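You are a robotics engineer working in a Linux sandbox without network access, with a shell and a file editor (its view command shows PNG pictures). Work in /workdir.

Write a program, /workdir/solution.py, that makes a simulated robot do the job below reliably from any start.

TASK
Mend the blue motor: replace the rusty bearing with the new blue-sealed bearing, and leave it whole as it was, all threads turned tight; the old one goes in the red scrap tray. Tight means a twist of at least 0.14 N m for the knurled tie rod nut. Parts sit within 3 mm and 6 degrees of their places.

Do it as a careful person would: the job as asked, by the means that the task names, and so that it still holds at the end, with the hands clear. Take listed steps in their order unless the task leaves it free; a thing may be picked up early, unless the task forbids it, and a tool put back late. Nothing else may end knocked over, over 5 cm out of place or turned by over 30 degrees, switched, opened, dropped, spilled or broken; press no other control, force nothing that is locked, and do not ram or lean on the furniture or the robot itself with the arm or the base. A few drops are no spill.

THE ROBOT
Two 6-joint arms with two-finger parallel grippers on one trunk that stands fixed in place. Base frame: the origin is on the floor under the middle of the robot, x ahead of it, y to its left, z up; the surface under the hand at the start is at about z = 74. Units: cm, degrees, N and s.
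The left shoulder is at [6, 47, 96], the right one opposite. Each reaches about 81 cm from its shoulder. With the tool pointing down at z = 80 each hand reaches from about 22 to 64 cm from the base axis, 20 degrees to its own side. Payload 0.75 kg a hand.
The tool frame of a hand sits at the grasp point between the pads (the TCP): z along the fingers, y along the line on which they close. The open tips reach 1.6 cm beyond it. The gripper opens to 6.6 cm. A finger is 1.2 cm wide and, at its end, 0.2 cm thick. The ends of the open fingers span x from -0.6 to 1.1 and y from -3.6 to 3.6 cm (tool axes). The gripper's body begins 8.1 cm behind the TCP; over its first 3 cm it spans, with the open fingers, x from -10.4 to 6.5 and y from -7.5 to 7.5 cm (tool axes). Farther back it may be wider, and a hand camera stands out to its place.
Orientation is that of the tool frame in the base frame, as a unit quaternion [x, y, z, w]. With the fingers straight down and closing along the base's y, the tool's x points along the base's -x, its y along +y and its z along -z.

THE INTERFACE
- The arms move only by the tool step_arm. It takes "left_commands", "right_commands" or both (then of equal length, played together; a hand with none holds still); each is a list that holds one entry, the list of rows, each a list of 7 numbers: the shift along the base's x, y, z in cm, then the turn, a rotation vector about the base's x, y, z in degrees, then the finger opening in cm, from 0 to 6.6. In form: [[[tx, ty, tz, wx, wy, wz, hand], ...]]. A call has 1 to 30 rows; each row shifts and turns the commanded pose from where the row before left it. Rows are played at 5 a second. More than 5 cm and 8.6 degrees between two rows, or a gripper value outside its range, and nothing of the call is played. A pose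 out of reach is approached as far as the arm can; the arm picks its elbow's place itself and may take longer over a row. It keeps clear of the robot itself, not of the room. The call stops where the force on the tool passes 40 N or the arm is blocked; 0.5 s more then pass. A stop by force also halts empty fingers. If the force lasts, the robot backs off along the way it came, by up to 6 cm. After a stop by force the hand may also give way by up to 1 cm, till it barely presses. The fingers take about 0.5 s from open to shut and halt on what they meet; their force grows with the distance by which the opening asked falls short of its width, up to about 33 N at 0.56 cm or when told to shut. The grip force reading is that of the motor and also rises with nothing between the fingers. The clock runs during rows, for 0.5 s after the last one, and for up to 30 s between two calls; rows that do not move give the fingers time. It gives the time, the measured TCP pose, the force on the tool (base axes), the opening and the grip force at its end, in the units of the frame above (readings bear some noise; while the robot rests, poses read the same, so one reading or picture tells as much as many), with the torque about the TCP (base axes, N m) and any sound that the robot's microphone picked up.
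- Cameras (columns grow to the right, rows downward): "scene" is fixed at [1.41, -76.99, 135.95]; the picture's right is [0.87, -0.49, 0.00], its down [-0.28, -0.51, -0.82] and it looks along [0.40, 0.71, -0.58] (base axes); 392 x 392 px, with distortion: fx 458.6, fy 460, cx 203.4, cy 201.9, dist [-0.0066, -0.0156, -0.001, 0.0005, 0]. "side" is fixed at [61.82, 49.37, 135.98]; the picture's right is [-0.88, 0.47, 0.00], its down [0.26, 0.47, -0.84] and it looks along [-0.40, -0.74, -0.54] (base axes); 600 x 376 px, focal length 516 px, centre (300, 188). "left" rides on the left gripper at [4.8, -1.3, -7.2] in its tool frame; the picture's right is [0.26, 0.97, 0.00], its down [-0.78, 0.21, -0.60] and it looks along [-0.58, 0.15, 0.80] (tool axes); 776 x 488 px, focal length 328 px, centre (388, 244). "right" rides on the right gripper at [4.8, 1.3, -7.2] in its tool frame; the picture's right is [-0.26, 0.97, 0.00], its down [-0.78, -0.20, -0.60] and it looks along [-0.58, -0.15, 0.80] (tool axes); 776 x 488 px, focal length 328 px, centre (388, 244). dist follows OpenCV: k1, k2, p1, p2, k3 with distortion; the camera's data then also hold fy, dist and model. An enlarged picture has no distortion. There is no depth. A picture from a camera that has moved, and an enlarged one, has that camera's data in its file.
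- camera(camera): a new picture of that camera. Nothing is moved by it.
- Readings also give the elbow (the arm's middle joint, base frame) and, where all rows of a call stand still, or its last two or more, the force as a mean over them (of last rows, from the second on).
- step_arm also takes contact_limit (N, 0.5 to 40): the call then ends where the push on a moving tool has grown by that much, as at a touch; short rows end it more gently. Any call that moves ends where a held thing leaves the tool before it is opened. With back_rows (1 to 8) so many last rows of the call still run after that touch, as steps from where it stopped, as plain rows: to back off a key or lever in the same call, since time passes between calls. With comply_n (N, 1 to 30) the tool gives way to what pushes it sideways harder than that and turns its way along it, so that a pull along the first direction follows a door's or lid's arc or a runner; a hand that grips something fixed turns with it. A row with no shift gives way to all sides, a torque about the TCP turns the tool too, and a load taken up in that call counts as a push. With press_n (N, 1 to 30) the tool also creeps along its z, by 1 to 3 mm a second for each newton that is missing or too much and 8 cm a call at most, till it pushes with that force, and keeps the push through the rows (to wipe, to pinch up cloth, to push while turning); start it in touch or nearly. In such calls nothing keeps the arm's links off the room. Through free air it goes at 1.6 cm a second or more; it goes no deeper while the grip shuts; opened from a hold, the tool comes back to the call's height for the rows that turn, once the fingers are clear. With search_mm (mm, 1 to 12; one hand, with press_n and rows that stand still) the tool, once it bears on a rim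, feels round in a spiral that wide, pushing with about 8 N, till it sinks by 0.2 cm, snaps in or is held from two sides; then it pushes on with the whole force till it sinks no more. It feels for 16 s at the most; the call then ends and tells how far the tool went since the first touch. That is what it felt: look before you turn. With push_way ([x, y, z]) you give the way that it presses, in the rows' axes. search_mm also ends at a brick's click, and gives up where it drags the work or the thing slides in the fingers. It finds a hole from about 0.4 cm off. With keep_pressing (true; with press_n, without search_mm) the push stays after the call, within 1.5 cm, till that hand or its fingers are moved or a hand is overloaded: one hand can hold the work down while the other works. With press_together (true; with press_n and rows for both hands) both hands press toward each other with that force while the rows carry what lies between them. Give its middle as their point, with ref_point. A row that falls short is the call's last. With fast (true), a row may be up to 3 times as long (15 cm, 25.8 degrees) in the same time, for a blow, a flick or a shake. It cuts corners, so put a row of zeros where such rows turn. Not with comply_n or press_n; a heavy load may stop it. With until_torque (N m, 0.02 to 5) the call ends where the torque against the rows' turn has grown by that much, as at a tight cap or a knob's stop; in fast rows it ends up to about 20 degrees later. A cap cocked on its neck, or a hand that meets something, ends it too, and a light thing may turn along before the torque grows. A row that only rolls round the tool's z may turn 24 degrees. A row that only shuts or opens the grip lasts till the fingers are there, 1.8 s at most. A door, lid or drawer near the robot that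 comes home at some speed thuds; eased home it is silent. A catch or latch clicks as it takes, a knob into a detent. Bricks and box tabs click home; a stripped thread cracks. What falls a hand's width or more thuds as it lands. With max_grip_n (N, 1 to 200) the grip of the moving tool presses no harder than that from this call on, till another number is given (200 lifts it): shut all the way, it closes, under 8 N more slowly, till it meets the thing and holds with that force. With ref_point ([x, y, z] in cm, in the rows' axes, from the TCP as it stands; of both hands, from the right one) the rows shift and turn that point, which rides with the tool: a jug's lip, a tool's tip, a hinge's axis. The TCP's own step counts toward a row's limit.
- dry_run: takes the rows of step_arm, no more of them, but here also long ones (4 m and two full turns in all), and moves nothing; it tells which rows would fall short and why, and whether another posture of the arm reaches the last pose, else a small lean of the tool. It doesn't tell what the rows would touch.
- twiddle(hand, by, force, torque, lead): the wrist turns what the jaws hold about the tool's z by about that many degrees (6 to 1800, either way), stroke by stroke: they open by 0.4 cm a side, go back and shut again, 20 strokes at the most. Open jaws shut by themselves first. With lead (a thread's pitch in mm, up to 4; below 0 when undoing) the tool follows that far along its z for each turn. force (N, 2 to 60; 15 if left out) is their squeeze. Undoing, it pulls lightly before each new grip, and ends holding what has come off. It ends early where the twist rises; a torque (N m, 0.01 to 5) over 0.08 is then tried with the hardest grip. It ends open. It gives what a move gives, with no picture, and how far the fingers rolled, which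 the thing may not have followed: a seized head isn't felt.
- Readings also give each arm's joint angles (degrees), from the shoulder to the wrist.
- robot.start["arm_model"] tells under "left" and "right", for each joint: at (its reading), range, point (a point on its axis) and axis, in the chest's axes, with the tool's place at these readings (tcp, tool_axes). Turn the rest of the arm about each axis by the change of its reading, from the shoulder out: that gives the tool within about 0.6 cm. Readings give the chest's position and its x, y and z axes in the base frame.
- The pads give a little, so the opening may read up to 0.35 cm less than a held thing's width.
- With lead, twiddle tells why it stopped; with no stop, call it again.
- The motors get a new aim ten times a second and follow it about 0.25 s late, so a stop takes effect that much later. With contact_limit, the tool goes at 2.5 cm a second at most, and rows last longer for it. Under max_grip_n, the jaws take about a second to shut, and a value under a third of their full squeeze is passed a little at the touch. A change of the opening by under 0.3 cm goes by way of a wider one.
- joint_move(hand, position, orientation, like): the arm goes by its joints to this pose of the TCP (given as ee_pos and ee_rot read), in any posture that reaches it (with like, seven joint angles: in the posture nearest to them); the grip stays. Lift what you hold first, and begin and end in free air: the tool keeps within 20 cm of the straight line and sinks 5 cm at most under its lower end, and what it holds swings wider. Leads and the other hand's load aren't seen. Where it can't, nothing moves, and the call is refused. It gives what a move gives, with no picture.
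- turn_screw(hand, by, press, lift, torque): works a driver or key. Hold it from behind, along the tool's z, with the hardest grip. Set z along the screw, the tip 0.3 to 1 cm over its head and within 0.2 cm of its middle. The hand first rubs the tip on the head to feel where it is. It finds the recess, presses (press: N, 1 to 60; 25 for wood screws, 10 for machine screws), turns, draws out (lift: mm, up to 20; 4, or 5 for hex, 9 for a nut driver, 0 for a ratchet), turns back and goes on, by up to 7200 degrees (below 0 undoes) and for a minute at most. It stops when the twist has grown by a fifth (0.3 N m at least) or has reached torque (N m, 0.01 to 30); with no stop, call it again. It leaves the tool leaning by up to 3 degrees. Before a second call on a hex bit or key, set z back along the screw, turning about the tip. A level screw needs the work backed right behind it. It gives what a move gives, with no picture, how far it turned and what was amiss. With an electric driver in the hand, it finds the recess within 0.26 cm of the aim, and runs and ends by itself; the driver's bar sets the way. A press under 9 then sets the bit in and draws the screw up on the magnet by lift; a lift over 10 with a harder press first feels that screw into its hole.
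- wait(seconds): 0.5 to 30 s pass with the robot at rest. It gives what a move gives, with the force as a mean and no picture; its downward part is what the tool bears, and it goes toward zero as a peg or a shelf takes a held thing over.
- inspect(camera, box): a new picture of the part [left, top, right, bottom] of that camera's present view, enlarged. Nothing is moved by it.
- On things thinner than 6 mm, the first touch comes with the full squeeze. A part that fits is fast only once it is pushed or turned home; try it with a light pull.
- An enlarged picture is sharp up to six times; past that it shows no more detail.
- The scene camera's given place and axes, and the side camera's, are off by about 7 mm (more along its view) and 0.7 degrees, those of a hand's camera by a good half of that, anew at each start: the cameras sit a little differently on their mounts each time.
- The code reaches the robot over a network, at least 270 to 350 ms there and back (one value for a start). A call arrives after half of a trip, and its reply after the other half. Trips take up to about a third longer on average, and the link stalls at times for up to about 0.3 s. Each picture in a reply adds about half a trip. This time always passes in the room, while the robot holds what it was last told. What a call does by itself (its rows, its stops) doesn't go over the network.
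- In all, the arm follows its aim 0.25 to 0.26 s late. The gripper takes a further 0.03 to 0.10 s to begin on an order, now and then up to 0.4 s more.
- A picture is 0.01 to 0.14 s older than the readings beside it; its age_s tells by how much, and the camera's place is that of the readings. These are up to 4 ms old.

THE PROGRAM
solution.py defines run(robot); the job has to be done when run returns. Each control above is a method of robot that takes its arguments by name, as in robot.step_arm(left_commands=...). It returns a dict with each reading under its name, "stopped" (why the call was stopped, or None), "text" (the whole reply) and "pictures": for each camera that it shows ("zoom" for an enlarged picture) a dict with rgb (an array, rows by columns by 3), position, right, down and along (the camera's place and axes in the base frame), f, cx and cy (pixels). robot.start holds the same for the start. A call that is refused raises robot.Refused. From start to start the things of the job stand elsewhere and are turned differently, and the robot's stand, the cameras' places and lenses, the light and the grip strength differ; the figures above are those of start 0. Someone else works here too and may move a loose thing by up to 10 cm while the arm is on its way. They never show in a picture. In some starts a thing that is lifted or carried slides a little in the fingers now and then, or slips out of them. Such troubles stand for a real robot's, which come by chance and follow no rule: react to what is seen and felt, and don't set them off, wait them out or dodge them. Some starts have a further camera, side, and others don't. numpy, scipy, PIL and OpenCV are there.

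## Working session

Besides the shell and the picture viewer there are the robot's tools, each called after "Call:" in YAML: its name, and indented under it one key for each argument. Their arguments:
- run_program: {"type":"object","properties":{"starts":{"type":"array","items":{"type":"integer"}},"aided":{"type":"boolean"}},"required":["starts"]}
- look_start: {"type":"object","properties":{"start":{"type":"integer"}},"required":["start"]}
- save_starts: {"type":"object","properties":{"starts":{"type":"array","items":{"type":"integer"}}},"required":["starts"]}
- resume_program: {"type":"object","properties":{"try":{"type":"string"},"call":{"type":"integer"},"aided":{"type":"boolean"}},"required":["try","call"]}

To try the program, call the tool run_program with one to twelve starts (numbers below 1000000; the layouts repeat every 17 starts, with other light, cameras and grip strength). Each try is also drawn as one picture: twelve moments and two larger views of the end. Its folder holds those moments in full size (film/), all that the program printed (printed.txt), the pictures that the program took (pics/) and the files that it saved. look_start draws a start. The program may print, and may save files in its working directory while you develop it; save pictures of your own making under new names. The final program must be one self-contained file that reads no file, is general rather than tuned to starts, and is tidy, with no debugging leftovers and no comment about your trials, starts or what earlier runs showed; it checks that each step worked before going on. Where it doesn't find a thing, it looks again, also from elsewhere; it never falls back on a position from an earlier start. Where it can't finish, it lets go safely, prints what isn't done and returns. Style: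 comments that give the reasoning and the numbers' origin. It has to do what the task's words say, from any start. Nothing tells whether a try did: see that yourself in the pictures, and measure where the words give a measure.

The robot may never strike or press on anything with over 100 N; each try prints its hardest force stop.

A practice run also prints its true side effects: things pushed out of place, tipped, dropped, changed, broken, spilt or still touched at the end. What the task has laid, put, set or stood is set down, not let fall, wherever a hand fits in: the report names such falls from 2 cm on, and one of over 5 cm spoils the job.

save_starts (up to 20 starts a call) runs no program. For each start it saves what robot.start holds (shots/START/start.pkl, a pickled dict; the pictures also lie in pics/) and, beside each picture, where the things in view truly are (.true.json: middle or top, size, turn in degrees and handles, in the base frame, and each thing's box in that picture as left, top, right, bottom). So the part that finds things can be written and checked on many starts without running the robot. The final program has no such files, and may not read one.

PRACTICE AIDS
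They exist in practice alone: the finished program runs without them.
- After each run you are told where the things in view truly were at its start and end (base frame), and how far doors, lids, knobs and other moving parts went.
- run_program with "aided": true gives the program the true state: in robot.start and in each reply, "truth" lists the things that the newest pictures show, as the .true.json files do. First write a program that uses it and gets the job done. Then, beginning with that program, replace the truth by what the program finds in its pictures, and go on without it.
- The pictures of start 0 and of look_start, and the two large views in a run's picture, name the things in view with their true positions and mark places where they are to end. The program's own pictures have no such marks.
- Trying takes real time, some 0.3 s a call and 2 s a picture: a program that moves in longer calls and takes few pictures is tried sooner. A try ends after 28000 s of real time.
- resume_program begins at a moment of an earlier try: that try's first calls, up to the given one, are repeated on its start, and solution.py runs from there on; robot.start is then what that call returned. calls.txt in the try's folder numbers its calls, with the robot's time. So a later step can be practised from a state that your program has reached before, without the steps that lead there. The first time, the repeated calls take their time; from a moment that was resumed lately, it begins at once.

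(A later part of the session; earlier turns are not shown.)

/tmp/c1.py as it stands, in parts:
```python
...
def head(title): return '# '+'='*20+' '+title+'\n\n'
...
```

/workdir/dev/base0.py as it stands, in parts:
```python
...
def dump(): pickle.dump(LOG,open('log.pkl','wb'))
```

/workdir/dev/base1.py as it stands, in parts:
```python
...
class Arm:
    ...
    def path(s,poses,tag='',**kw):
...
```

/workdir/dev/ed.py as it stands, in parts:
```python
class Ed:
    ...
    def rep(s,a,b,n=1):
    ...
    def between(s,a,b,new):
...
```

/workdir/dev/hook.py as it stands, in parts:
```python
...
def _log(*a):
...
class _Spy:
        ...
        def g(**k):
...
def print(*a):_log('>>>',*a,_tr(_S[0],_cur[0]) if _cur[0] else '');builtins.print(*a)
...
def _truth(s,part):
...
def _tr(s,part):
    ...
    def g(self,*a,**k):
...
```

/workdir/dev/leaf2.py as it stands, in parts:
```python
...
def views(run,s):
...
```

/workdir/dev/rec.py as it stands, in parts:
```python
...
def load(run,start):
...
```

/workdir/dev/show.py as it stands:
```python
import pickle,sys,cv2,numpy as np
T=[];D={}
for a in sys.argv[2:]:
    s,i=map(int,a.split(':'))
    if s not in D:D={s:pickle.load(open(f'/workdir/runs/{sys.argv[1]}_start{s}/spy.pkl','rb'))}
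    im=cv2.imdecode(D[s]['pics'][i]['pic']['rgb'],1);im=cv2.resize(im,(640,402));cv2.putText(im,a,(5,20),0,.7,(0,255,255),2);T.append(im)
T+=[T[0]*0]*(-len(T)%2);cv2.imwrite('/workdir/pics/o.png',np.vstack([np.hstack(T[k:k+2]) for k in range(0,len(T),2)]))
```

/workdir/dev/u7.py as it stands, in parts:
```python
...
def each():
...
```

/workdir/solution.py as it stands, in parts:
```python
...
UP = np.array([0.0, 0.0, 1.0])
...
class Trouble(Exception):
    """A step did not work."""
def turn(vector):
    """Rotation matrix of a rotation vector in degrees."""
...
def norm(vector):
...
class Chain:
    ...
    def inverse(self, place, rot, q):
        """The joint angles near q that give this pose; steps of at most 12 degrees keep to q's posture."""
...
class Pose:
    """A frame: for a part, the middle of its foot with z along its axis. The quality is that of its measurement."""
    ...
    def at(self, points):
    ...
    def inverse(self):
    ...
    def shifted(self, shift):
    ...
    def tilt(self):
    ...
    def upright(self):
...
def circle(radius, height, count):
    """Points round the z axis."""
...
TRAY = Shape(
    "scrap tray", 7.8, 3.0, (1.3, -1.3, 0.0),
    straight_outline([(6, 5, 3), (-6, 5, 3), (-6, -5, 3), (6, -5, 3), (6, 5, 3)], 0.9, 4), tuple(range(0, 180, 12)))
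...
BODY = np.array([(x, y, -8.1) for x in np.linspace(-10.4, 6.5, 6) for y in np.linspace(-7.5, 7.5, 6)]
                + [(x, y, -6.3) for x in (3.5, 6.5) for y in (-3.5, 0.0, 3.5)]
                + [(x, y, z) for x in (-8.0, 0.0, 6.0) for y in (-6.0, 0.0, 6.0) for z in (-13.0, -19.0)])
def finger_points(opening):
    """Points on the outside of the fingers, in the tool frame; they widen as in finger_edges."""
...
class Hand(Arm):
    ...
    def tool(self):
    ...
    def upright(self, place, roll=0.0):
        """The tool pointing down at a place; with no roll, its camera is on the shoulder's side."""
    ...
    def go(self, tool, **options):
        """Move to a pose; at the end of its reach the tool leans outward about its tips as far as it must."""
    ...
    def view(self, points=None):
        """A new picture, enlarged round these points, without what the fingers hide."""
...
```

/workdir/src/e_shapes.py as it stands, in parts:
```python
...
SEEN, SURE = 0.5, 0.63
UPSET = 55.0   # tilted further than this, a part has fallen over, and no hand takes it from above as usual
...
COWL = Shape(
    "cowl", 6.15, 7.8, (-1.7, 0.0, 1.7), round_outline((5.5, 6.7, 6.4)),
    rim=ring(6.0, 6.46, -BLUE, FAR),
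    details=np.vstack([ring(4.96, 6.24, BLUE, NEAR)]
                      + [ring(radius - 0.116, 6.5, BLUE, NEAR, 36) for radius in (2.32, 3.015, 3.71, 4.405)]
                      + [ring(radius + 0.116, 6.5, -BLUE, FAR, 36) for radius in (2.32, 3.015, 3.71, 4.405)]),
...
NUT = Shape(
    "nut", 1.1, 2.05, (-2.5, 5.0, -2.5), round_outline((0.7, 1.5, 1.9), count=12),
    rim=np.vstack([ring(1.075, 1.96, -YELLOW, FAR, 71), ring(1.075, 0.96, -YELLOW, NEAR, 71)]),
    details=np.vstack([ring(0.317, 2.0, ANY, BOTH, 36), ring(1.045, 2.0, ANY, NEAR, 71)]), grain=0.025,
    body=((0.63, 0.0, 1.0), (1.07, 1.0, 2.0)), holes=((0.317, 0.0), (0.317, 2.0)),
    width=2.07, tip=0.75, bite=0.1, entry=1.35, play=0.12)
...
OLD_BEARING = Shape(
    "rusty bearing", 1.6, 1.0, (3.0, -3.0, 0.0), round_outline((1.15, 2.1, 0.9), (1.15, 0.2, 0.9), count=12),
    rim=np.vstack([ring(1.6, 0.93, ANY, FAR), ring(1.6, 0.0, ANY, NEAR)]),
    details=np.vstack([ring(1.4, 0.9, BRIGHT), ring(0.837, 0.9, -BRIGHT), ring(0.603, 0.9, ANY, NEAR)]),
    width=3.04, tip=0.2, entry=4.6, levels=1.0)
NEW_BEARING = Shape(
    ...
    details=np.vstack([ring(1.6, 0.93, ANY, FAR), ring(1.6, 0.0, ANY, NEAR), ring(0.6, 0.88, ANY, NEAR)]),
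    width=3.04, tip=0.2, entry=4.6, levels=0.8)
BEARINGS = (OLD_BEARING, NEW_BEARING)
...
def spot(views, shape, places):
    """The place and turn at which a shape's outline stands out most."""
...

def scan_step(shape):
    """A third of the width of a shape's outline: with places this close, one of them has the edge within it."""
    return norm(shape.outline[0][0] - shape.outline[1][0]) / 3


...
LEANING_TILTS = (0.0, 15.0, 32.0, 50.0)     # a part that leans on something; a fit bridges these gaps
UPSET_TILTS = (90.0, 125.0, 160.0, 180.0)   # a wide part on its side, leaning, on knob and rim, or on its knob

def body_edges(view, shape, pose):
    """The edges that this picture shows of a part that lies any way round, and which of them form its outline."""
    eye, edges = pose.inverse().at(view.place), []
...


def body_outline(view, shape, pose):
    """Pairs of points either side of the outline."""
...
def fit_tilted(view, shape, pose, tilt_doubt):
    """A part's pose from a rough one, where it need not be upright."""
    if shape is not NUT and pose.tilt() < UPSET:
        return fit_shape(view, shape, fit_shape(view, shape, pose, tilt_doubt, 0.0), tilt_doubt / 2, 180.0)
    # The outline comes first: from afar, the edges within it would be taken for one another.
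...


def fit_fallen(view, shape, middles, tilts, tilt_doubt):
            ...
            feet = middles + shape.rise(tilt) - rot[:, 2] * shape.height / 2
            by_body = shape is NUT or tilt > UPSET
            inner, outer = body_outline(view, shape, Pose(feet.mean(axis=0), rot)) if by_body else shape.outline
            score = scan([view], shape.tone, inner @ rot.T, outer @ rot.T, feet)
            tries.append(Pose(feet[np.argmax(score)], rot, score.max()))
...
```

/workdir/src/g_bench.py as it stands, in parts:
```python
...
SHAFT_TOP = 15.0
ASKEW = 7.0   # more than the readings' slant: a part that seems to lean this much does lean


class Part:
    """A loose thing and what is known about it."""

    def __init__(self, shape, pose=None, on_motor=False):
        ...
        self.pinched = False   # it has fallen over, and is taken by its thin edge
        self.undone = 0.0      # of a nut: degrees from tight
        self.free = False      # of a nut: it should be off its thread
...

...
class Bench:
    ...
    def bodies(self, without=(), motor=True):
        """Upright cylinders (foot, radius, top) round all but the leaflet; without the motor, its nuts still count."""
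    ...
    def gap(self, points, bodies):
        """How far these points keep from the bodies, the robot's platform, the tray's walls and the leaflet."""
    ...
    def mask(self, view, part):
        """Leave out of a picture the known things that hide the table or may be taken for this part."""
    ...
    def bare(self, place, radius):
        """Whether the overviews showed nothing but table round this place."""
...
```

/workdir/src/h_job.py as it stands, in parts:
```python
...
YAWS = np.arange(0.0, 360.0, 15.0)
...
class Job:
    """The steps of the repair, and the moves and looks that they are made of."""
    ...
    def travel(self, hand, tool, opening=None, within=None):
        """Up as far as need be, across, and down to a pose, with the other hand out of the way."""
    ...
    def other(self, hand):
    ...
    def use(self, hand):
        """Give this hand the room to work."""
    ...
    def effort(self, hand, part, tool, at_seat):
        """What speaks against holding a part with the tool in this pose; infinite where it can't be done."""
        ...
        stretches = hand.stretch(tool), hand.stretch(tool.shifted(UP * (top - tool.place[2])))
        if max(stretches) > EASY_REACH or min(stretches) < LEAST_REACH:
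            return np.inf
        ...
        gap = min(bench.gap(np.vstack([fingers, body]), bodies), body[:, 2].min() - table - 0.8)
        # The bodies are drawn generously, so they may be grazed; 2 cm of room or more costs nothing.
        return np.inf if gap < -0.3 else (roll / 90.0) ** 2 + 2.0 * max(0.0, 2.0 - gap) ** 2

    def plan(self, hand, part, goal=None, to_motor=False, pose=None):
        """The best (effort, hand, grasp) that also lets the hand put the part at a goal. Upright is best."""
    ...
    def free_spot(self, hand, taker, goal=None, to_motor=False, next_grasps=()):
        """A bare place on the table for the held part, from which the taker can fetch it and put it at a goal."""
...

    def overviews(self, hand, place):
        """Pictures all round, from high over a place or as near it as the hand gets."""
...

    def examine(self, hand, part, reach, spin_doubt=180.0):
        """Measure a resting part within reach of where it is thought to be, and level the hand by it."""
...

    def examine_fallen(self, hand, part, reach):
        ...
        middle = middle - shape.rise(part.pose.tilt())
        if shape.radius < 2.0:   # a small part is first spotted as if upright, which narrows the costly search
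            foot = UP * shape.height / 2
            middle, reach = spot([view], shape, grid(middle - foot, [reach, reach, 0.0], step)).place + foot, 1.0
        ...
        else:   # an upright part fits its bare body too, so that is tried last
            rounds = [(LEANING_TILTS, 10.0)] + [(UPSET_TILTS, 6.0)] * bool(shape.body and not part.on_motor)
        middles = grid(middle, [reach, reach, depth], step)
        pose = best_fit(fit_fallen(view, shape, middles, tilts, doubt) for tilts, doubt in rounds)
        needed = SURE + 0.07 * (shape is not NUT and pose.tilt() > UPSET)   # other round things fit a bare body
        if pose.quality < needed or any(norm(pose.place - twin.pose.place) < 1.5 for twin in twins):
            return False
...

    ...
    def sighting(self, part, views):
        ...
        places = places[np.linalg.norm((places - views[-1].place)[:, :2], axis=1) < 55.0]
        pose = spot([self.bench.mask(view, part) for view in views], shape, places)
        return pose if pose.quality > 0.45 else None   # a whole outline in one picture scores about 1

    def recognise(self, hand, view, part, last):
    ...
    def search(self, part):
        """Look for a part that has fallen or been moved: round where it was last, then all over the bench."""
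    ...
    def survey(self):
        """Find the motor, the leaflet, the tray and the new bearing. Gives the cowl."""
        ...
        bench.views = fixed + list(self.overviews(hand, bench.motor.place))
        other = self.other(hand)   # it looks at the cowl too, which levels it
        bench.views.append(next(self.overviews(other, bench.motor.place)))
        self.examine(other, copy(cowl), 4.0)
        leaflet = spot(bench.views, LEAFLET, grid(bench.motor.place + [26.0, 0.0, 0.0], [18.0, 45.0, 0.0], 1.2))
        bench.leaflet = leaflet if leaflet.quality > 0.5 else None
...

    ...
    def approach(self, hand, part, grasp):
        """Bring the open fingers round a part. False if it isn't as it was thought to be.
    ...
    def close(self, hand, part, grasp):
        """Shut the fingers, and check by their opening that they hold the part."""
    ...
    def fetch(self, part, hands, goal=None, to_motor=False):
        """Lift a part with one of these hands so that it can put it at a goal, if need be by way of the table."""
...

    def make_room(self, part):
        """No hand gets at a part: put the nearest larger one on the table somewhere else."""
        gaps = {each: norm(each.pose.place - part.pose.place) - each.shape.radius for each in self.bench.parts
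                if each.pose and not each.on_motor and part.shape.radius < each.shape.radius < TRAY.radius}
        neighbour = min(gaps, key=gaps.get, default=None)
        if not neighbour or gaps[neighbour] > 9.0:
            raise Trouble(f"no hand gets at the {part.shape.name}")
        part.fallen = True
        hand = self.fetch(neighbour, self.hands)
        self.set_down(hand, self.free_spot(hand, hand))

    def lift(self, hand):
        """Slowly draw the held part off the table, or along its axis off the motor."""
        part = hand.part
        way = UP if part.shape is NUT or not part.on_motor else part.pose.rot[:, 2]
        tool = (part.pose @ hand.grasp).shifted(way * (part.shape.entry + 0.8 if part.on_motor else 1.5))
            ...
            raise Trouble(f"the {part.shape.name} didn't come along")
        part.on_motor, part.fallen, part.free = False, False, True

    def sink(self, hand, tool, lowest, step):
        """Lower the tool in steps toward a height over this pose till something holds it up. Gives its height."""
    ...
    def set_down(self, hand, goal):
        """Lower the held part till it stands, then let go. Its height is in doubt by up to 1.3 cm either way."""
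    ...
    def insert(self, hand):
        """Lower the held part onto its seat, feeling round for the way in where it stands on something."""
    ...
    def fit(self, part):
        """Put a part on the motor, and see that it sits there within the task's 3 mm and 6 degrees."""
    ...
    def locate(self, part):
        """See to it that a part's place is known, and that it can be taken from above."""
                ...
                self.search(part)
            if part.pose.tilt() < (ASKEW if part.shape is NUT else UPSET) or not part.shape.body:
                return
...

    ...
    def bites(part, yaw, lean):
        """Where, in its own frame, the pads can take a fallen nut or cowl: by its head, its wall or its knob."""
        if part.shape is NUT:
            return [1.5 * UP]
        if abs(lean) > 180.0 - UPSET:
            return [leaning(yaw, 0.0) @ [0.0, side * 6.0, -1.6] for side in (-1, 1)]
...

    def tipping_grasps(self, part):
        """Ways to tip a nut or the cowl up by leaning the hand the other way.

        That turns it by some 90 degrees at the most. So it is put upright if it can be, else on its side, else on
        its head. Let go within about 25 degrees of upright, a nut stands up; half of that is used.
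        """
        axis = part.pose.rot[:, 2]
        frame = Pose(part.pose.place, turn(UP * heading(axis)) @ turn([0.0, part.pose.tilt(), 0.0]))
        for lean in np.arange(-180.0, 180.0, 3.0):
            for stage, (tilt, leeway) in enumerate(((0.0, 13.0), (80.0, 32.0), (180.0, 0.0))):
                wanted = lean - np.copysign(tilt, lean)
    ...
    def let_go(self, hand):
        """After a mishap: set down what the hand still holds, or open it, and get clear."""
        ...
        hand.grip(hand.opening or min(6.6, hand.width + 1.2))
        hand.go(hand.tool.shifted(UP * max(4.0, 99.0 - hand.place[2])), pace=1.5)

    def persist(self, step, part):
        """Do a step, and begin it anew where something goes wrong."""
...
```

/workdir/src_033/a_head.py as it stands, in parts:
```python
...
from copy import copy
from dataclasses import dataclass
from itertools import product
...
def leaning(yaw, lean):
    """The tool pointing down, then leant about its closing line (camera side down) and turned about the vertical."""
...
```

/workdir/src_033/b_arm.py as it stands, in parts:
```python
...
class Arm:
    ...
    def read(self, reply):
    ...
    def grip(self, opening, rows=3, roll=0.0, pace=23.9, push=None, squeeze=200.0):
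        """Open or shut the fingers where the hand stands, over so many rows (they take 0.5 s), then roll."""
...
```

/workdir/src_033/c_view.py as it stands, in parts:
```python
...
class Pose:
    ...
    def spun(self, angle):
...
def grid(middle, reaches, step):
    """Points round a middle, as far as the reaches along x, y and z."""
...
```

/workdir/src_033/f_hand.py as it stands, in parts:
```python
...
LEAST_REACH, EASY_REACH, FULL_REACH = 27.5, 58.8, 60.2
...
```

```bash
cd /workdir && cat > dev/lay.py <<'EOF'
import glob,re,json,numpy as np
LAY={}
for f in sorted(glob.glob('/workdir/runs/0[23]*_start*/log.txt')):
    s=int(re.search(r'start(\d+)',f)[1])%17;t=open(f).read()
    m=re.search(r'survey  -> cowl leaflet \[([^]]*)\] y(\S+) t\S+ q(\S+) tray \[([^]]*)\] y(\S+) .* new \[([^]]*)\]',t)
    c=re.search(r'examine cowl -> True \[([^]]*)\]',t)
    if m and c:LAY.setdefault(s,[]).append([*map(float,c[1].split()[:2]),*map(float,m[1].split()[:2]),float(m[2]),*map(float,m[4].split()[:2]),float(m[5]),*map(float,m[6].split()[:2])])
LAY={k:np.median(v,0).round(1).tolist() for k,v in sorted(LAY.items())}
json.dump(LAY,open('/workdir/dev/layouts.json','w'))
for k,v in LAY.items():print(k,v)
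EOF
python3 dev/lay.py; python3 dev/show.py 035 155:31 155:32 155:33 155:34
```

```text
0 [37.0, 0.0, 64.2, -21.6, -4.0, 33.6, -23.4, 72.0, 46.4, -13.5]
1 [42.2, 15.2, 70.5, -20.8, -12.0, 35.6, -13.2, 60.0, 42.2, -0.4]
2 [37.1, 15.0, 70.3, -9.0, 0.0, 33.8, -16.2, 120.0, 38.4, 0.0]
3 [42.3, 0.8, 71.9, -35.2, 0.0, 33.1, -20.1, 72.0, 29.1, -3.9]
4 [46.9, 9.6, 70.5, -7.3, 8.0, 49.2, -21.0, 60.0, 35.5, -2.1]
5 [36.4, 9.5, 64.8, -3.7, 10.0, 33.6, -24.9, 108.0, 30.7, -3.5]
6 [41.8, 9.7, 63.0, -9.6, 4.0, 40.8, -24.3, 84.0, 34.5, -11.8]
7 [37.2, 10.4, 63.2, -17.2, -8.0, 41.4, -21.0, 48.0, 45.1, -4.7]
8 [36.8, 10.3, 62.8, -22.1, -12.0, 34.2, -11.3, 60.0, 25.1, 2.1]
9 [46.8, 10.0, 68.0, -11.7, 4.0, 31.2, -15.6, 84.0, 43.6, -6.0]
10 [41.8, 5.0, 66.5, -22.7, -12.0, 37.0, -25.8, 60.0, 29.1, 12.4]
11 [41.8, 9.6, 64.8, -24.0, -18.0, 35.4, -12.6, 60.0, 26.0, -0.1]
12 [41.6, 5.1, 72.4, -16.5, -8.0, 32.1, -25.3, 84.0, 57.3, 11.9]
13 [41.9, 15.3, 61.9, -20.7, 8.0, 36.6, -8.4, 24.0, 46.8, 3.1]
14 [36.8, 16.0, 64.0, -11.6, 14.0, 33.0, -8.1, 156.0, 23.9, 21.9]
15 [36.7, 4.9, 63.9, -27.5, 16.0, 38.4, -14.0, 84.0, 27.5, -11.6]
16 [47.0, 9.9, 65.8, -21.3, 8.0, 40.4, -16.2, 168.0, 40.5, -3.0]
```

View /workdir/pics/o.png

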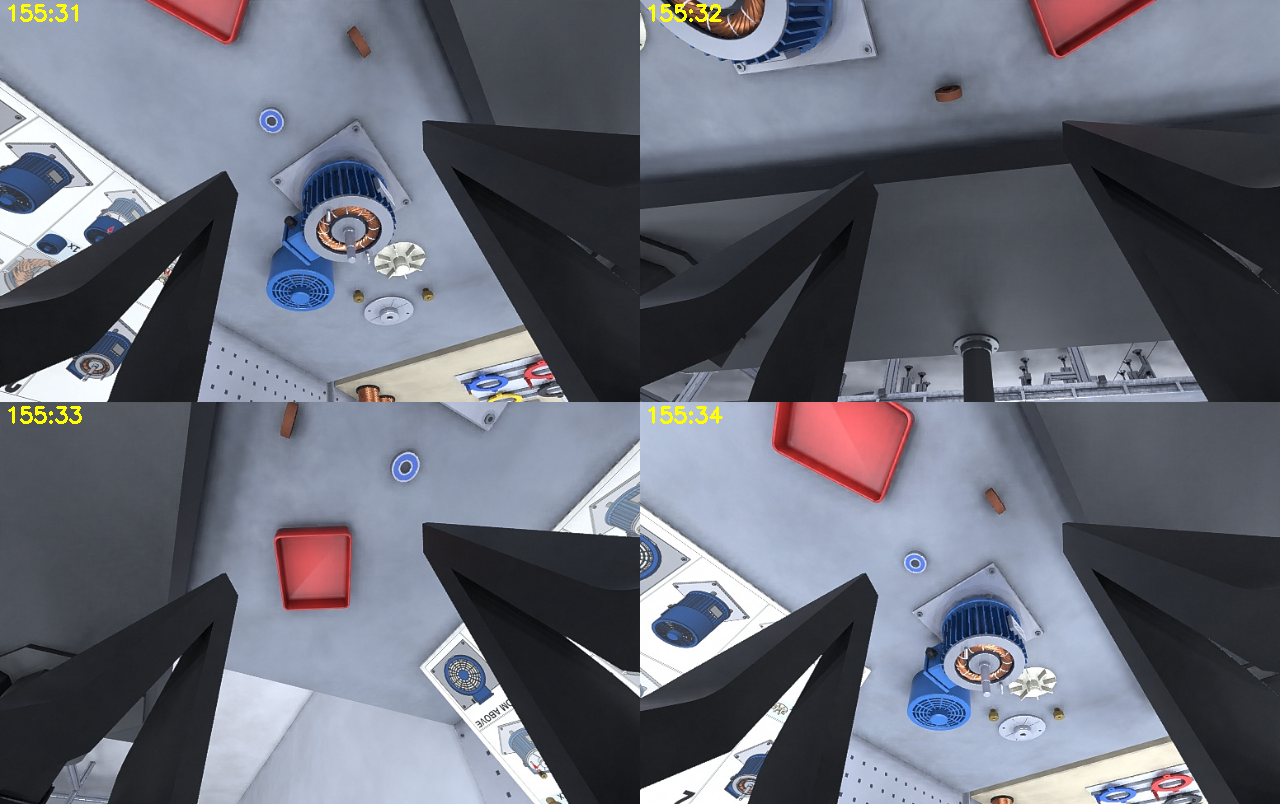

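```bash
cd /workdir && python3 - <<'EOF'
import sys
sys.path.insert(0,'/workdir/dev')
from ed import Ed
with Ed('src/g_bench.py') as e:
    e.rep("""ASKEW = 7.0   # more than the readings' slant: a part that seems to lean this much does lean
""","""ASKEW = 7.0   # more than the readings' slant: a part that seems to lean this much does lean
# Gripper and obstacles are drawn as boxes and cylinders round them, so their models may overlap: a little as a rule,
# and in steps up to the second figure, which the box's corners leave free, where nothing else gets at a part.
GRAZE, MOST_GRAZE = 0.3, 2.1
""")
    e.rep("""        self.undone = 0.0 ""","""        self.graze = GRAZE     # how far the hand's model may overlap its neighbours' in taking it
        self.undone = 0.0 """)
with Ed('src/h_job.py') as e:
    e.rep("""        # The bodies are drawn generously, so they may be grazed; 2 cm of room or more costs nothing.
        return np.inf if gap < -0.3 else (roll / 90.0) ** 2 + 2.0 * max(0.0, 2.0 - gap) ** 2
""","""        crowding = 2.0 * max(0.0, 2.0 - gap) ** 2   # 2 cm of room or more costs nothing
        return np.inf if gap < -part.graze else (roll / 90.0) ** 2 + crowding
""")
    e.between('''    def make_room(self, part):''','''    def lift(self, hand):''','''    def make_room(self, part):
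        """No hand gets at a part: put the nearest larger one on the table somewhere else, or allow a tighter fit."""
        gaps = {each: norm(each.pose.place - part.pose.place) - each.shape.radius for each in self.bench.parts
                if each.pose and not each.on_motor and part.shape.radius < each.shape.radius < TRAY.radius}
        neighbour = min(gaps, key=gaps.get, default=None)
        if neighbour and gaps[neighbour] < 9.0:
            part.fallen = True
            hand = self.fetch(neighbour, self.hands)
            self.set_down(hand, self.free_spot(hand, hand))
        elif part.graze < MOST_GRAZE:
            part.graze += (MOST_GRAZE - GRAZE) / 3
        else:
            raise Trouble(f"no hand gets at the {part.shape.name}")

''')
    e.rep("""        part.on_motor, part.fallen, part.free = False, False, True
""","""        part.on_motor, part.fallen, part.free, part.graze = False, False, True, GRAZE
""")
    e.rep("""        hand.go(hand.tool.shifted(UP * max(4.0, 99.0 - hand.place[2])), pace=1.5)
""","""        hand.go(hand.tool.shifted(UP * max(0.0, 99.0 - hand.place[2])), pace=1.5)   # 6 cm over the whole motor
""")
    e.between('''    def overviews(self, hand, place):''','''    def examine(self, hand, part, reach''','''    def look_out(self, hand, place, roll=0.0):
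        """Bring the open hand high over a place, or as near it as it gets."""
        outward = (place - hand.chain.shoulder) * [1.0, 1.0, 0.0]
        place = place * [1.0, 1.0, 0.0] + outward * (np.clip(norm(outward), 32.0, 50.0) / norm(outward) - 1.0)
        self.travel(self.use(hand), hand.upright(place + UP * 103.0, roll), opening=6.6)

    def overviews(self, hand, place):
        """Pictures all round a place."""
        for roll in (0.0, 120.0, -120.0):
            self.look_out(hand, place, roll)
            yield hand.view()

''')
    e.rep("""        other = self.other(hand)   # it looks at the cowl too, which levels it
        bench.views.append(next(self.overviews(other, bench.motor.place)))
        self.examine(other, copy(cowl), 4.0)
""","""        other = self.other(hand)   # it first looks at the cowl too, which levels it
        self.look_out(other, bench.motor.place)
        self.examine(other, copy(cowl), 4.0)
        bench.views.append(other.view())
""")
EOF
grep -n "def between" -A8 dev/ed.py; python3 dev/build.py; grep -n "def lift\|def make_room\|def examine(" src/h_job.py
cat > dev/t10.py <<'EOF'
import pickle,sys,time,collections,json
src=open('/workdir/solution.py').read().split("exec(compile")[0];exec(src)
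np.set_printoptions(suppress=True,precision=1,linewidth=200)
class R:
    Refused=Exception
r=R();r.start=pickle.load(open('/workdir/shots/0/start.pkl','rb'))
J=Job(r);b=J.bench;LAY=json.load(open('/workdir/dev/layouts.json'))
rng=np.random.default_rng(1)
def setup(k):
    v=LAY[str(k)];b.motor=Pose([*v[:2],74]);b.leaflet=Pose([*v[2:4],74],turn(UP*v[4]));b.tray.pose=Pose([*v[5:7],74],turn(UP*v[7]));b.new.pose=Pose([*v[8:],74]);b.new.seat=Pose([*v[:2],84.4])
def boxgap(P,lo,hi):return np.maximum(np.array(lo)-P,P-np.array(hi)).max(1).min()
def real(P):
    Q=P-b.motor.place;r=np.linalg.norm(Q[:,:2],axis=1);g={}
    g['plate']=boxgap(Q,[-7,-7,-9],[7,7,.6]);g['box']=boxgap(Q,[5,-3.5,3],[8.7,3,8.3])
    g['housing']=min(np.maximum(r-6.5,Q[:,2]-10).min(),np.maximum(r-1.5,Q[:,2]-15).min())
    x,y,z=b.leaflet.inverse().at(P).T;g['leaf']=np.maximum(.49*z-.87*(x+9.4),np.abs(y)-21).min()
    x,y,z=np.abs(b.tray.pose.inverse().at(P)).T;g['tray']=np.maximum(np.abs(np.maximum(x-6,y-5))-.4,z-3).min()
    g['plat']=np.maximum(P[:,0]-19,P[:,2]-83).min();return g
if __name__=='__main__':
  C=collections.Counter()
  for k in range(17):
    n=0
    while n<12:
        setup(k);a=rng.uniform(0,6.283);p=b.new.pose.place+rng.uniform(4,10)*np.array([np.cos(a),np.sin(a),0])
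        ringp=p+circle(1.6,.3,12);g=real(ringp)
        if min(g['plate'],g['leaf'],g['tray'])<.25 or np.all(np.abs(b.tray.pose.inverse().at(p)[:2])<[6,5]) or norm(p-b.motor.place)<8.8 or p[0]<19:continue
        n+=1;b.new.pose=Pose(p)
        for gz in(.3,.9,1.5,2.1):
            b.new.graze=gz;e,h,gr=min((J.plan(h,b.new) for h in J.hands),key=lambda x:x[0])
            if e<np.inf:break
        else:gz='none'
        C[gz]+=1
        if gz!=.3:
            t=b.new.pose@gr;g=real(np.vstack([t.at(BODY),t.at(finger_points(4.2))]))
            print(k,p[:2],(p-b.motor.place)[:2],gz,h.side[0],'lean%.0f'%(180-gr.tilt()),{a:round(float(v),1) for a,v in g.items() if v<.3} if gz!='none' else '')
  print(C)
EOF
time python3 dev/t10.py
```

```text
6:    def between(s,a,b,new):
7-        i=s.s.index(a);j=s.s.index(b,i) if b else len(s.s);s.s=s.s[:i]+new+s.s[j:]
8-    def __enter__(s):return s
9-    def __exit__(s,t,*a):
10-        if t is None:open(s.p,'w').write(s.s)
1809 lines
216:    def examine(self, hand, part, reach, spin_doubt=180.0):
417:    def make_room(self, part):
431:    def lift(self, hand):
12 [61.1  2.8] [19.5 -2.3] 2.1 l lean42 {'box': -0.6, 'housing': -1.8}
12 [66.5  8.7] [24.9  3.6] none l lean0 
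12 [53.9  7.4] [12.3  2.3] 0.9 l lean36 {'box': -0.0}
13 [51.8  2.3] [  9.9 -13. ] 2.1 l lean25 {'box': -0.4, 'housing': 0.2}
13 [51.2  6. ] [ 9.3 -9.3] 0.9 r lean42 {}
13 [55.1  2.7] [ 13.2 -12.6] 1.5 l lean36 {'housing': -1.0}
13 [51.8  7. ] [ 9.9 -8.3] 0.9 r lean42 {}
13 [51.6  8.7] [ 9.7 -6.6] none l lean0 
13 [51.6 11.3] [ 9.7 -4. ] none l lean0 
14 [27.7 19.3] [-9.1  3.3] 0.9 l lean12 {'housing': -0.2, 'plat': -0.5}
14 [19.1 26.6] [-17.7  10.6] 0.9 l lean36 {'plat': -1.7}
Counter({0.3: 193, 0.9: 5, 'none': 3, 2.1: 2, 1.5: 1})
real	0m18.808s
user	0m18.759s
sys	0m0.094s
```

```bash
cd /workdir && python3 - <<'EOF'
import sys
sys.path.insert(0,'/workdir/dev')
from ed import Ed
with Ed('src/g_bench.py') as e:
    e.between("# Gripper and obstacles are drawn","\n\nclass Part","")
    e.rep("""        self.graze = GRAZE     # how far the hand's model may overlap its neighbours' in taking it
""","""        self.squeeze = 0.0     # how much of the usual room is given up, as no hand gets at it otherwise
""")
with Ed('src/h_job.py') as e:
    e.rep("""        crowding = 2.0 * max(0.0, 2.0 - gap) ** 2   # 2 cm of room or more costs nothing
        return np.inf if gap < -part.graze else (roll / 90.0) ** 2 + crowding
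""","""        # The bodies are drawn generously, so they may be grazed; 2 cm of room or more costs nothing.
        return np.inf if gap < -0.3 - part.squeeze else (roll / 90.0) ** 2 + 2.0 * max(0.0, 2.0 - gap) ** 2
""")
    e.rep("""        if max(stretches) > EASY_REACH or min""","""        if max(stretches) > min(EASY_REACH + part.squeeze, FULL_REACH) or min""")
    e.rep("""        elif part.graze < MOST_GRAZE:
            part.graze += (MOST_GRAZE - GRAZE) / 3
""","""        elif part.squeeze < 1.5:   # the gripper is drawn as a box, whose corners stand out by more than that
            part.squeeze += 0.5
""")
    e.rep("part.free, part.graze = False, False, True, GRAZE","part.free, part.squeeze = False, False, True, 0.0")
with Ed('dev/t10.py') as e:
    e.rep("(.3,.9,1.5,2.1)","(0,.5,1,1.5)");e.rep("new.graze","new.squeeze");e.rep("gz!=.3","gz!=0")
EOF
sed -i 's/\bpart\.squeeze\b/part.slack/g; s/self\.squeeze = 0.0     #/self.slack = 0.0       #/' src/h_job.py src/g_bench.py; sed -i 's/new.squeeze/new.slack/' dev/t10.py; python3 dev/build.py; sed -n 1,14p src/g_bench.py; python3 dev/t10.py
```

```text
1806 lines
# ==================== What is where

TABLE = 74.0
# The robot's own platform reaches to this x and z, as far as its dry runs keep the hands off it.
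PLATFORM_EDGE, PLATFORM_TOP = 19.0, 83.0
# The motor without its cowl, as (radius, height): foot, housing with terminal box, housing, tie rods, shaft.
MOTOR_BODIES = ((10.0, 0.8), (9.3, 8.5), (6.6, 10.0), (4.8, 12.0), (1.5, 15.0))
SHAFT_TOP = 15.0
ASKEW = 7.0   # more than the readings' slant: a part that seems to lean this much does lean


class Part:
    """A loose thing and what is known about it."""

12 [61.1  2.8] [19.5 -2.3] 1 l lean42 {'box': -0.7, 'housing': -0.1}
12 [66.5  8.7] [24.9  3.6] 0.5 l lean42 {}
12 [53.9  7.4] [12.3  2.3] 0.5 l lean42 {}
13 [51.8  2.3] [  9.9 -13. ] 1.5 l lean20 {'box': 0.0, 'leaf': -0.4}
13 [51.2  6. ] [ 9.3 -9.3] 0.5 r lean36 {}
13 [55.1  2.7] [ 13.2 -12.6] 1.5 l lean36 {'housing': -1.0}
13 [51.8  7. ] [ 9.9 -8.3] 1 r lean42 {}
13 [51.6  8.7] [ 9.7 -6.6] 1.5 r lean42 {'leaf': -0.7}
13 [51.6 11.3] [ 9.7 -4. ] none l lean0 
14 [27.7 19.3] [-9.1  3.3] 0.5 l lean12 {'housing': -0.2, 'plat': -0.5}
14 [19.1 26.6] [-17.7  10.6] 0.5 l lean36 {'plat': -1.7}
Counter({0: 193, 0.5: 5, 1.5: 3, 1: 2, 'none': 1})
```

```bash
cd /workdir && sed -i 's/\bpart\.slack\b/part.concession/g; s/self\.slack = 0.0       # how much of the usual room is given up, as no hand gets at it otherwise/self.concession = 0.0  # how much of the usual room is given up, as no hand gets at it otherwise/' src/h_job.py src/g_bench.py; sed -i 's/new.slack/new.concession/' dev/t10.py; python3 dev/build.py; cat > dev/t11.py <<'EOF'
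exec(open('/workdir/dev/t10.py').read().split("if __name__")[0])
C=collections.Counter()
for k in range(17):
    n=0
    while n<14:
        setup(k);a=rng.uniform(0,6.283);t=b.tray.pose;t=t.shifted(rng.uniform(4,10)*np.array([np.cos(a),np.sin(a),0])).spun(rng.uniform(-25,25))
        P=t.at(grid(np.array([0,0,.3]),[6,5,0],1.));g=real(P)
        if min(g['plate'],g['leaf'])<.25 or np.linalg.norm(P-b.new.pose.place,axis=1).min()<2 or t.place[0]<19:continue
        n+=1;b.tray.pose=t;old=Part(OLD_BEARING);goal=t.shifted(UP*.4)
        for gz in(0,.5,1,1.5):
            old.concession=gz;e,h,gr=min((J.plan(h,old,pose=goal) for h in J.hands),key=lambda x:x[0])
            if e<np.inf:break
        else:gz='none'
        C[gz]+=1
        if gz!=0:print(k,t.place[:2],(t.place-b.motor.place)[:2],gz,h.side[0],'lean%.0f'%(180-gr.tilt()))
print(C)
EOF
python3 dev/t11.py; sed -E 's/slant\[[^]]*\] //; s/fits\[.*//; s/^ +//' runs/035_start164/log.txt | grep -A26 'scrap \[' | head -44 | cut -c1-150
```

```text
1806 lines
Counter({0: 238})
[166 t383] scrap [rusty bearing]
[170 t393] examine open motor -> True [41.9   9.56 84.05] y-89.2 t0.0 q0.85 T- pic24 
[171 t393] examine rusty bearing -> True [41.88  9.58 84.12] y-89.2 t0.0 q0.86 T[42.0, 10.0, 84.9] y-89.0 t0 pic25 
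[173 t396] examine rusty bearing -> True [41.74  9.64 84.11] y-89.2 t0.0 q0.96 T[42.0, 10.0, 84.9] y-89.0 t0 pic26 
[174 t398] approach rusty bearing -> True roll -50 lean 25.0 stretch 57.3 miss [-0.04  0.01 -0.04]
>>> Trying to scrap the rusty bearing: this hand doesn't get at the scrap tray T[30.3, -7.2, 85.4] y159.0 t1
[180 t411] let_go [left]
[180 t411] set_down [left,[37.77 39.6  74.03] y30.0 t0.0 q1.00]
[191 t436] sink rusty bearing -> -0.37 F[-3.  1.  9.] T[37.8, 39.6, 74.5] y29.0 t0
[193 t440] release rusty bearing -> None F[-2.  0. -4.] T[37.8, 39.6, 74.5] y29.0 t0
[195 t446] scrap [rusty bearing]
[199 t454] examine_fallen rusty bearing -> True [37.83 40.53 73.84] y30.0 t3.2 q0.67 T[37.8, 39.6, 74.5] y29.0 t0 pic28 
[199 t454] examine rusty bearing -> True [37.83 40.53 73.84] y30.0 t3.2 q0.67 T[37.8, 39.6, 74.5] y29.0 t0 pic28 
[201 t457] examine_fallen rusty bearing -> True [37.71 40.41 73.9 ] y30.0 t2.9 q0.69 T[37.8, 39.6, 74.5] y29.0 t0 pic29 
[201 t457] examine rusty bearing -> True [37.71 40.41 73.9 ] y30.0 t2.9 q0.69 T[37.8, 39.6, 74.5] y29.0 t0 pic29 
[202 t460] approach rusty bearing -> True roll -131 lean 27.1 stretch 29.0 miss [ 0.05 -0.06  0.02]
[209 t477] set_down [left,[ 34.2 -13.4  74.4] y60.0 t0.0 q0.73]
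[217 t492] sink rusty bearing -> 0.08 F[-5. 12.  6.] T[34.6, -13.2, 74.9] y61.0 t0
[219 t495] release rusty bearing -> None F[  6. -16.  -4.] T[34.6, -13.2, 74.9] y61.0 t0
[220 t495] examine rusty bearing -> True [ 34.22 -13.59  74.53] y60.0 t0.0 q0.75 T[34.6, -13.2, 74.9] y61.0 t0 pic31 
[222 t498] fit [new bearing]
[226 t506] examine new bearing -> True [24.93 -0.38 73.83] y-0.0 t0.0 q0.93 T[25.2, 0.1, 74.5] y-40.0 t0 pic33 
[228 t508] examine new bearing -> True [24.99 -0.29 73.92] y-0.0 t0.0 q0.97 T[25.2, 0.1, 74.5] y-40.0 t0 pic34 
[229 t511] approach new bearing -> True roll 8 lean 0.2 stretch 50.9 miss [-0.03  0.02 -0.11]
[231 t515] insert [left]
[235 t522] examine open motor -> True [41.76  9.59 84.42] y15.8 t0.0 q0.60 T- pic35 
[236 t522] measure_hold new bearing -> [41.81  9.48 90.5 ] y15.6 t0.6 q0.95 inhand[0.36 0.   1.68] turn[ 0.16  0.8  -0.  ] T[42.0, 9.9, 91.0] y-23.0 t
[254 t550] sink new bearing -> -0.02 F[ 4. -4. 12.] T[42.0, 10.0, 84.9] y-23.0 t0
[255 t550] measure_hold new bearing -> [41.79  9.61 84.42] y15.8 t0.9 q0.70 inhand[ 0.38 -0.    1.65] turn[ 0.18  1.12 -0.  ] T[42.0, 10.0, 84.9] y-23
[257 t555] release new bearing -> None F[-0. -0. -4.] T[42.0, 10.0, 84.9] y-23.0 t0
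[258 t555] examine new bearing -> True [41.78  9.6  84.39] y15.8 t0.0 q0.86 T[42.0, 10.0, 84.9] y-23.0 t0 pic38 
[258 t555] fit [end shield]
[262 t564] examine end shield -> True [55.98 39.46 74.12] y-59.8 t0.0 q0.83 T[55.9, 39.5, 75.0] y-61.0 t0 pic39 
[264 t566] examine end shield -> True [55.95 39.47 74.06] y-59.8 t0.0 q0.85 T[55.9, 39.5, 75.0] y-61.0 t0 pic40 
[265 t569] approach end shield -> True roll -6 lean 0.1 stretch 50.3 miss [-0.12  0.02 -0.01]
[267 t573] insert [left]
[271 t582] measure_hold end shield -> [41.9   9.37 90.  ] y-89.3 t0.5 q0.82 inhand[ 0.18 -0.    2.4 ] turn[-0.05 -0.3  -0.05] T[42.1, 9.8, 91.0] y-90.
```

```bash
cd /workdir && python3 - <<'EOF'
import sys
sys.path.insert(0,'/workdir/dev')
from ed import Ed
with Ed('src/a_head.py') as e:
    e.rep("from dataclasses import dataclass","from dataclasses import dataclass, replace")
with Ed('src/e_shapes.py') as e:
    e.rep("""    width=3.04, tip=0.2, entry=4.6, levels=1.0)""","""    body=((1.6, 0.0, 1.0),), width=3.04, tip=0.2, entry=4.6, levels=1.0)""")
    e.rep("""    width=3.04, tip=0.2, entry=4.6, levels=0.8)""","""    body=((1.6, 0.0, 1.0),), width=3.04, tip=0.2, entry=4.6, levels=0.8)""")
    e.rep("""def scan_step(shape):""","""def on_rim(bearing):
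    \"\"\"A bearing that stands on its rim, for spotting: points up through its middle against a ring round them.\"\"\"
    return replace(bearing, outline=(np.linspace(0.3 * UP, 2.9 * UP, 12), circle(2.6, 1.6, 12)))


def scan_step(shape):""")
    e.rep("""def body_edges(view, shape, pose):""","""def by_body(shape, tilt):
    \"\"\"Whether a part at this tilt is fitted by its bare body. A bearing shows a face either way round.\"\"\"
    return shape is NUT or tilt > UPSET and shape not in BEARINGS


def body_edges(view, shape, pose):""")
    e.rep("""    if shape is not NUT and pose.tilt() < UPSET:
        return fit_shape""","""    if not by_body(shape, pose.tilt()):
        return fit_shape""")
    e.rep("""            by_body = shape is NUT or tilt > UPSET
            inner, outer = body_outline(view, shape, Pose(feet.mean(axis=0), rot)) if by_body else shape.outline
""","""            rough = Pose(feet.mean(axis=0), rot)
            inner, outer = body_outline(view, shape, rough) if by_body(shape, tilt) else shape.outline
""")
with Ed('src/h_job.py') as e:
    e.rep("""        if shape.radius < 2.0:   # a small part is first spotted as if upright, which narrows the costly search
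""","""        if shape is NUT or shape in BEARINGS and part.on_motor:   # spotted as if upright, to narrow a costly search
""")
    e.rep("""            rounds = [(LEANING_TILTS, 10.0)] + [(UPSET_TILTS, 6.0)] * bool(shape.body and not part.on_motor)
""","""            upset = UPSET_TILTS[:1] if shape in BEARINGS else UPSET_TILTS
            rounds = [(LEANING_TILTS, 10.0)] + [(upset, 6.0)] * (not part.on_motor)
""")
    e.rep("""        needed = SURE + 0.07 * (shape is not NUT and pose.tilt() > UPSET)   # other round things fit a bare body
""","""        needed = SURE + 0.07 * (shape is not NUT and by_body(shape, pose.tilt()))   # other round things fit a body
""")
    e.rep("""        pose = spot([self.bench.mask(view, part) for view in views], shape, places)
        return pose if pose.quality > 0.45 else None   # a whole outline in one picture scores about 1
""","""        views = [self.bench.mask(view, part) for view in views]
        poses = (spot(views, each, places) for each in [shape] + [on_rim(shape)] * (shape in BEARINGS))
        return next((pose for pose in poses if pose.quality > 0.45), None)   # a whole outline scores about 1 a view
""")
    e.rep(""" (ASKEW if part.shape is NUT else UPSET) or not part.shape.body:""",""" (ASKEW if part.shape is NUT else UPSET):""")
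    e.rep("""        \"\"\"Where, in its own frame, the pads can take a fallen nut or cowl: by its head, its wall or its knob.\"\"\"
        if part.shape is NUT:
            return [1.5 * UP]
""","""        \"\"\"Where, in its own frame, the pads can take a fallen part: across its top, or the cowl by wall or knob.\"\"\"
        if part.shape is not COWL:
            return [UP * (part.shape.height - 0.5)]
""")
    e.rep("""        \"\"\"Ways to tip a nut or the cowl up by leaning the hand the other way.

        That turns it by some 90 degrees at the most. So it is put upright if it can be, else on its side, else on
        its head. Let go within about 25 degrees of upright, a nut stands up; half of that is used.
        \"\"\"
        axis = part.pose.rot[:, 2]
""","""        \"\"\"Ways to tip a nut, a bearing or the cowl up by leaning the hand the other way.

        That turns it by some 90 degrees at the most. So it is put upright if it can be, else on its side, else on
        its head. Let go within about 25 degrees of upright, a nut stands up, and a bearing lies down from 72.
        \"\"\"
        axis, settling = part.pose.rot[:, 2], 50.0 if part.shape in BEARINGS else 13.0
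""")
    e.rep("enumerate(((0.0, 13.0), (80.0","enumerate(((0.0, settling), (80.0")
EOF
cat > dev/rim1.py <<'EOF'
# dev only: stands a bearing on its rim somewhere, then lets the program find it and lay it down
_rng=[None]
def _r():
    if _rng[0] is None:_rng[0]=np.random.default_rng(int(abs(_S[1].hands[0].camera.place[0])*1e5))
    return _rng[0]
def _pp(self,step,part):
    self.to_do.append(f"{step.__name__} the {part.shape.name}");self.persist(step,part)
def _stand(self,part):
    b=self.bench
    for _ in range(4):
        self.locate(part);shape=part.shape
        plans=[(self.effort(h,part,part.pose@shape.grasp(y,-42.),False),h,shape.grasp(y,-42.)) for h in self.hands for y in YAWS]
        e,hand,grasp=min(plans,key=lambda p:p[0])
        if e==np.inf:
            hand=self.fetch(part,self.hands);self.set_down(hand,self.free_spot(hand,hand));self.examine(hand,part,1.5);continue
        if self.approach(hand,part,grasp):break
    self.close(hand,part,grasp);self.lift(hand)
    for _ in range(400):
        p=b.motor.place+[_r().uniform(-14,12),_r().uniform(-28,28),0]
        if not b.bare(p,3.5) or b.gap(p[None]+UP*.3,b.bodies([part]))<.2 or norm(p-b.motor.place)<11 or p[0]<24:continue
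        rot=leaning(_r().uniform(0,360),47.)
        held=hand.grasp.inverse();tool=Pose(p+UP*1.6-rot@held.at(UP*.5),rot)
        if self.effort(hand,part,tool,False)<8:break
    self.travel(hand,tool.shifted(UP*1.3),within=.3);self.sink(hand,tool,-1.,.25)
    hand.grip(3.3,3);hand.grip(4.3,3);hand.part=None;hand.go(hand.tool@Pose(-UP*4),pace=1.)
    part.last,part.pose=Pose(p+[_r().uniform(-6,6),_r().uniform(-6,6),0]),None
    self.look_out(hand,p);hand.view()
    t=_truth(_S[0],part);_log('>>> STOOD',part.shape.name,t and (t['centre'],t['tilt']))
def _lay(self):
    def lay(part):
        hand=self.fetch(part,self.hands);self.set_down(hand,self.free_spot(hand,hand));self.examine(hand,part,1.5)
    return lay
def _trials(self,part,until):
    for k in range(4):
        try:_stand(self,part)
        except Trouble as t:
            _log('>>> setup',t)
            for h in self.hands:
                if not h.resting:self.let_go(h)
        _pp(self,_lay(self),part);_log('>>> RECOVERED',part.shape.name,_tr(_S[0],part))
        if _S[0].clock>until:break
_work0=Job.work
class _Done(Exception):pass
def _work(self):
    if 'old' not in _MODE:
        self.survey();return _trials(self,self.bench.new,500)
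    def scrap(part):
        _lay(self)(part);_trials(self,part,900);raise _Done('done')
    self.scrap=scrap;_work0(self)
Job.work=_work
EOF
echo "rim1" > dev/mode.txt; python3 dev/build.py
```

```text
1818 lines
```

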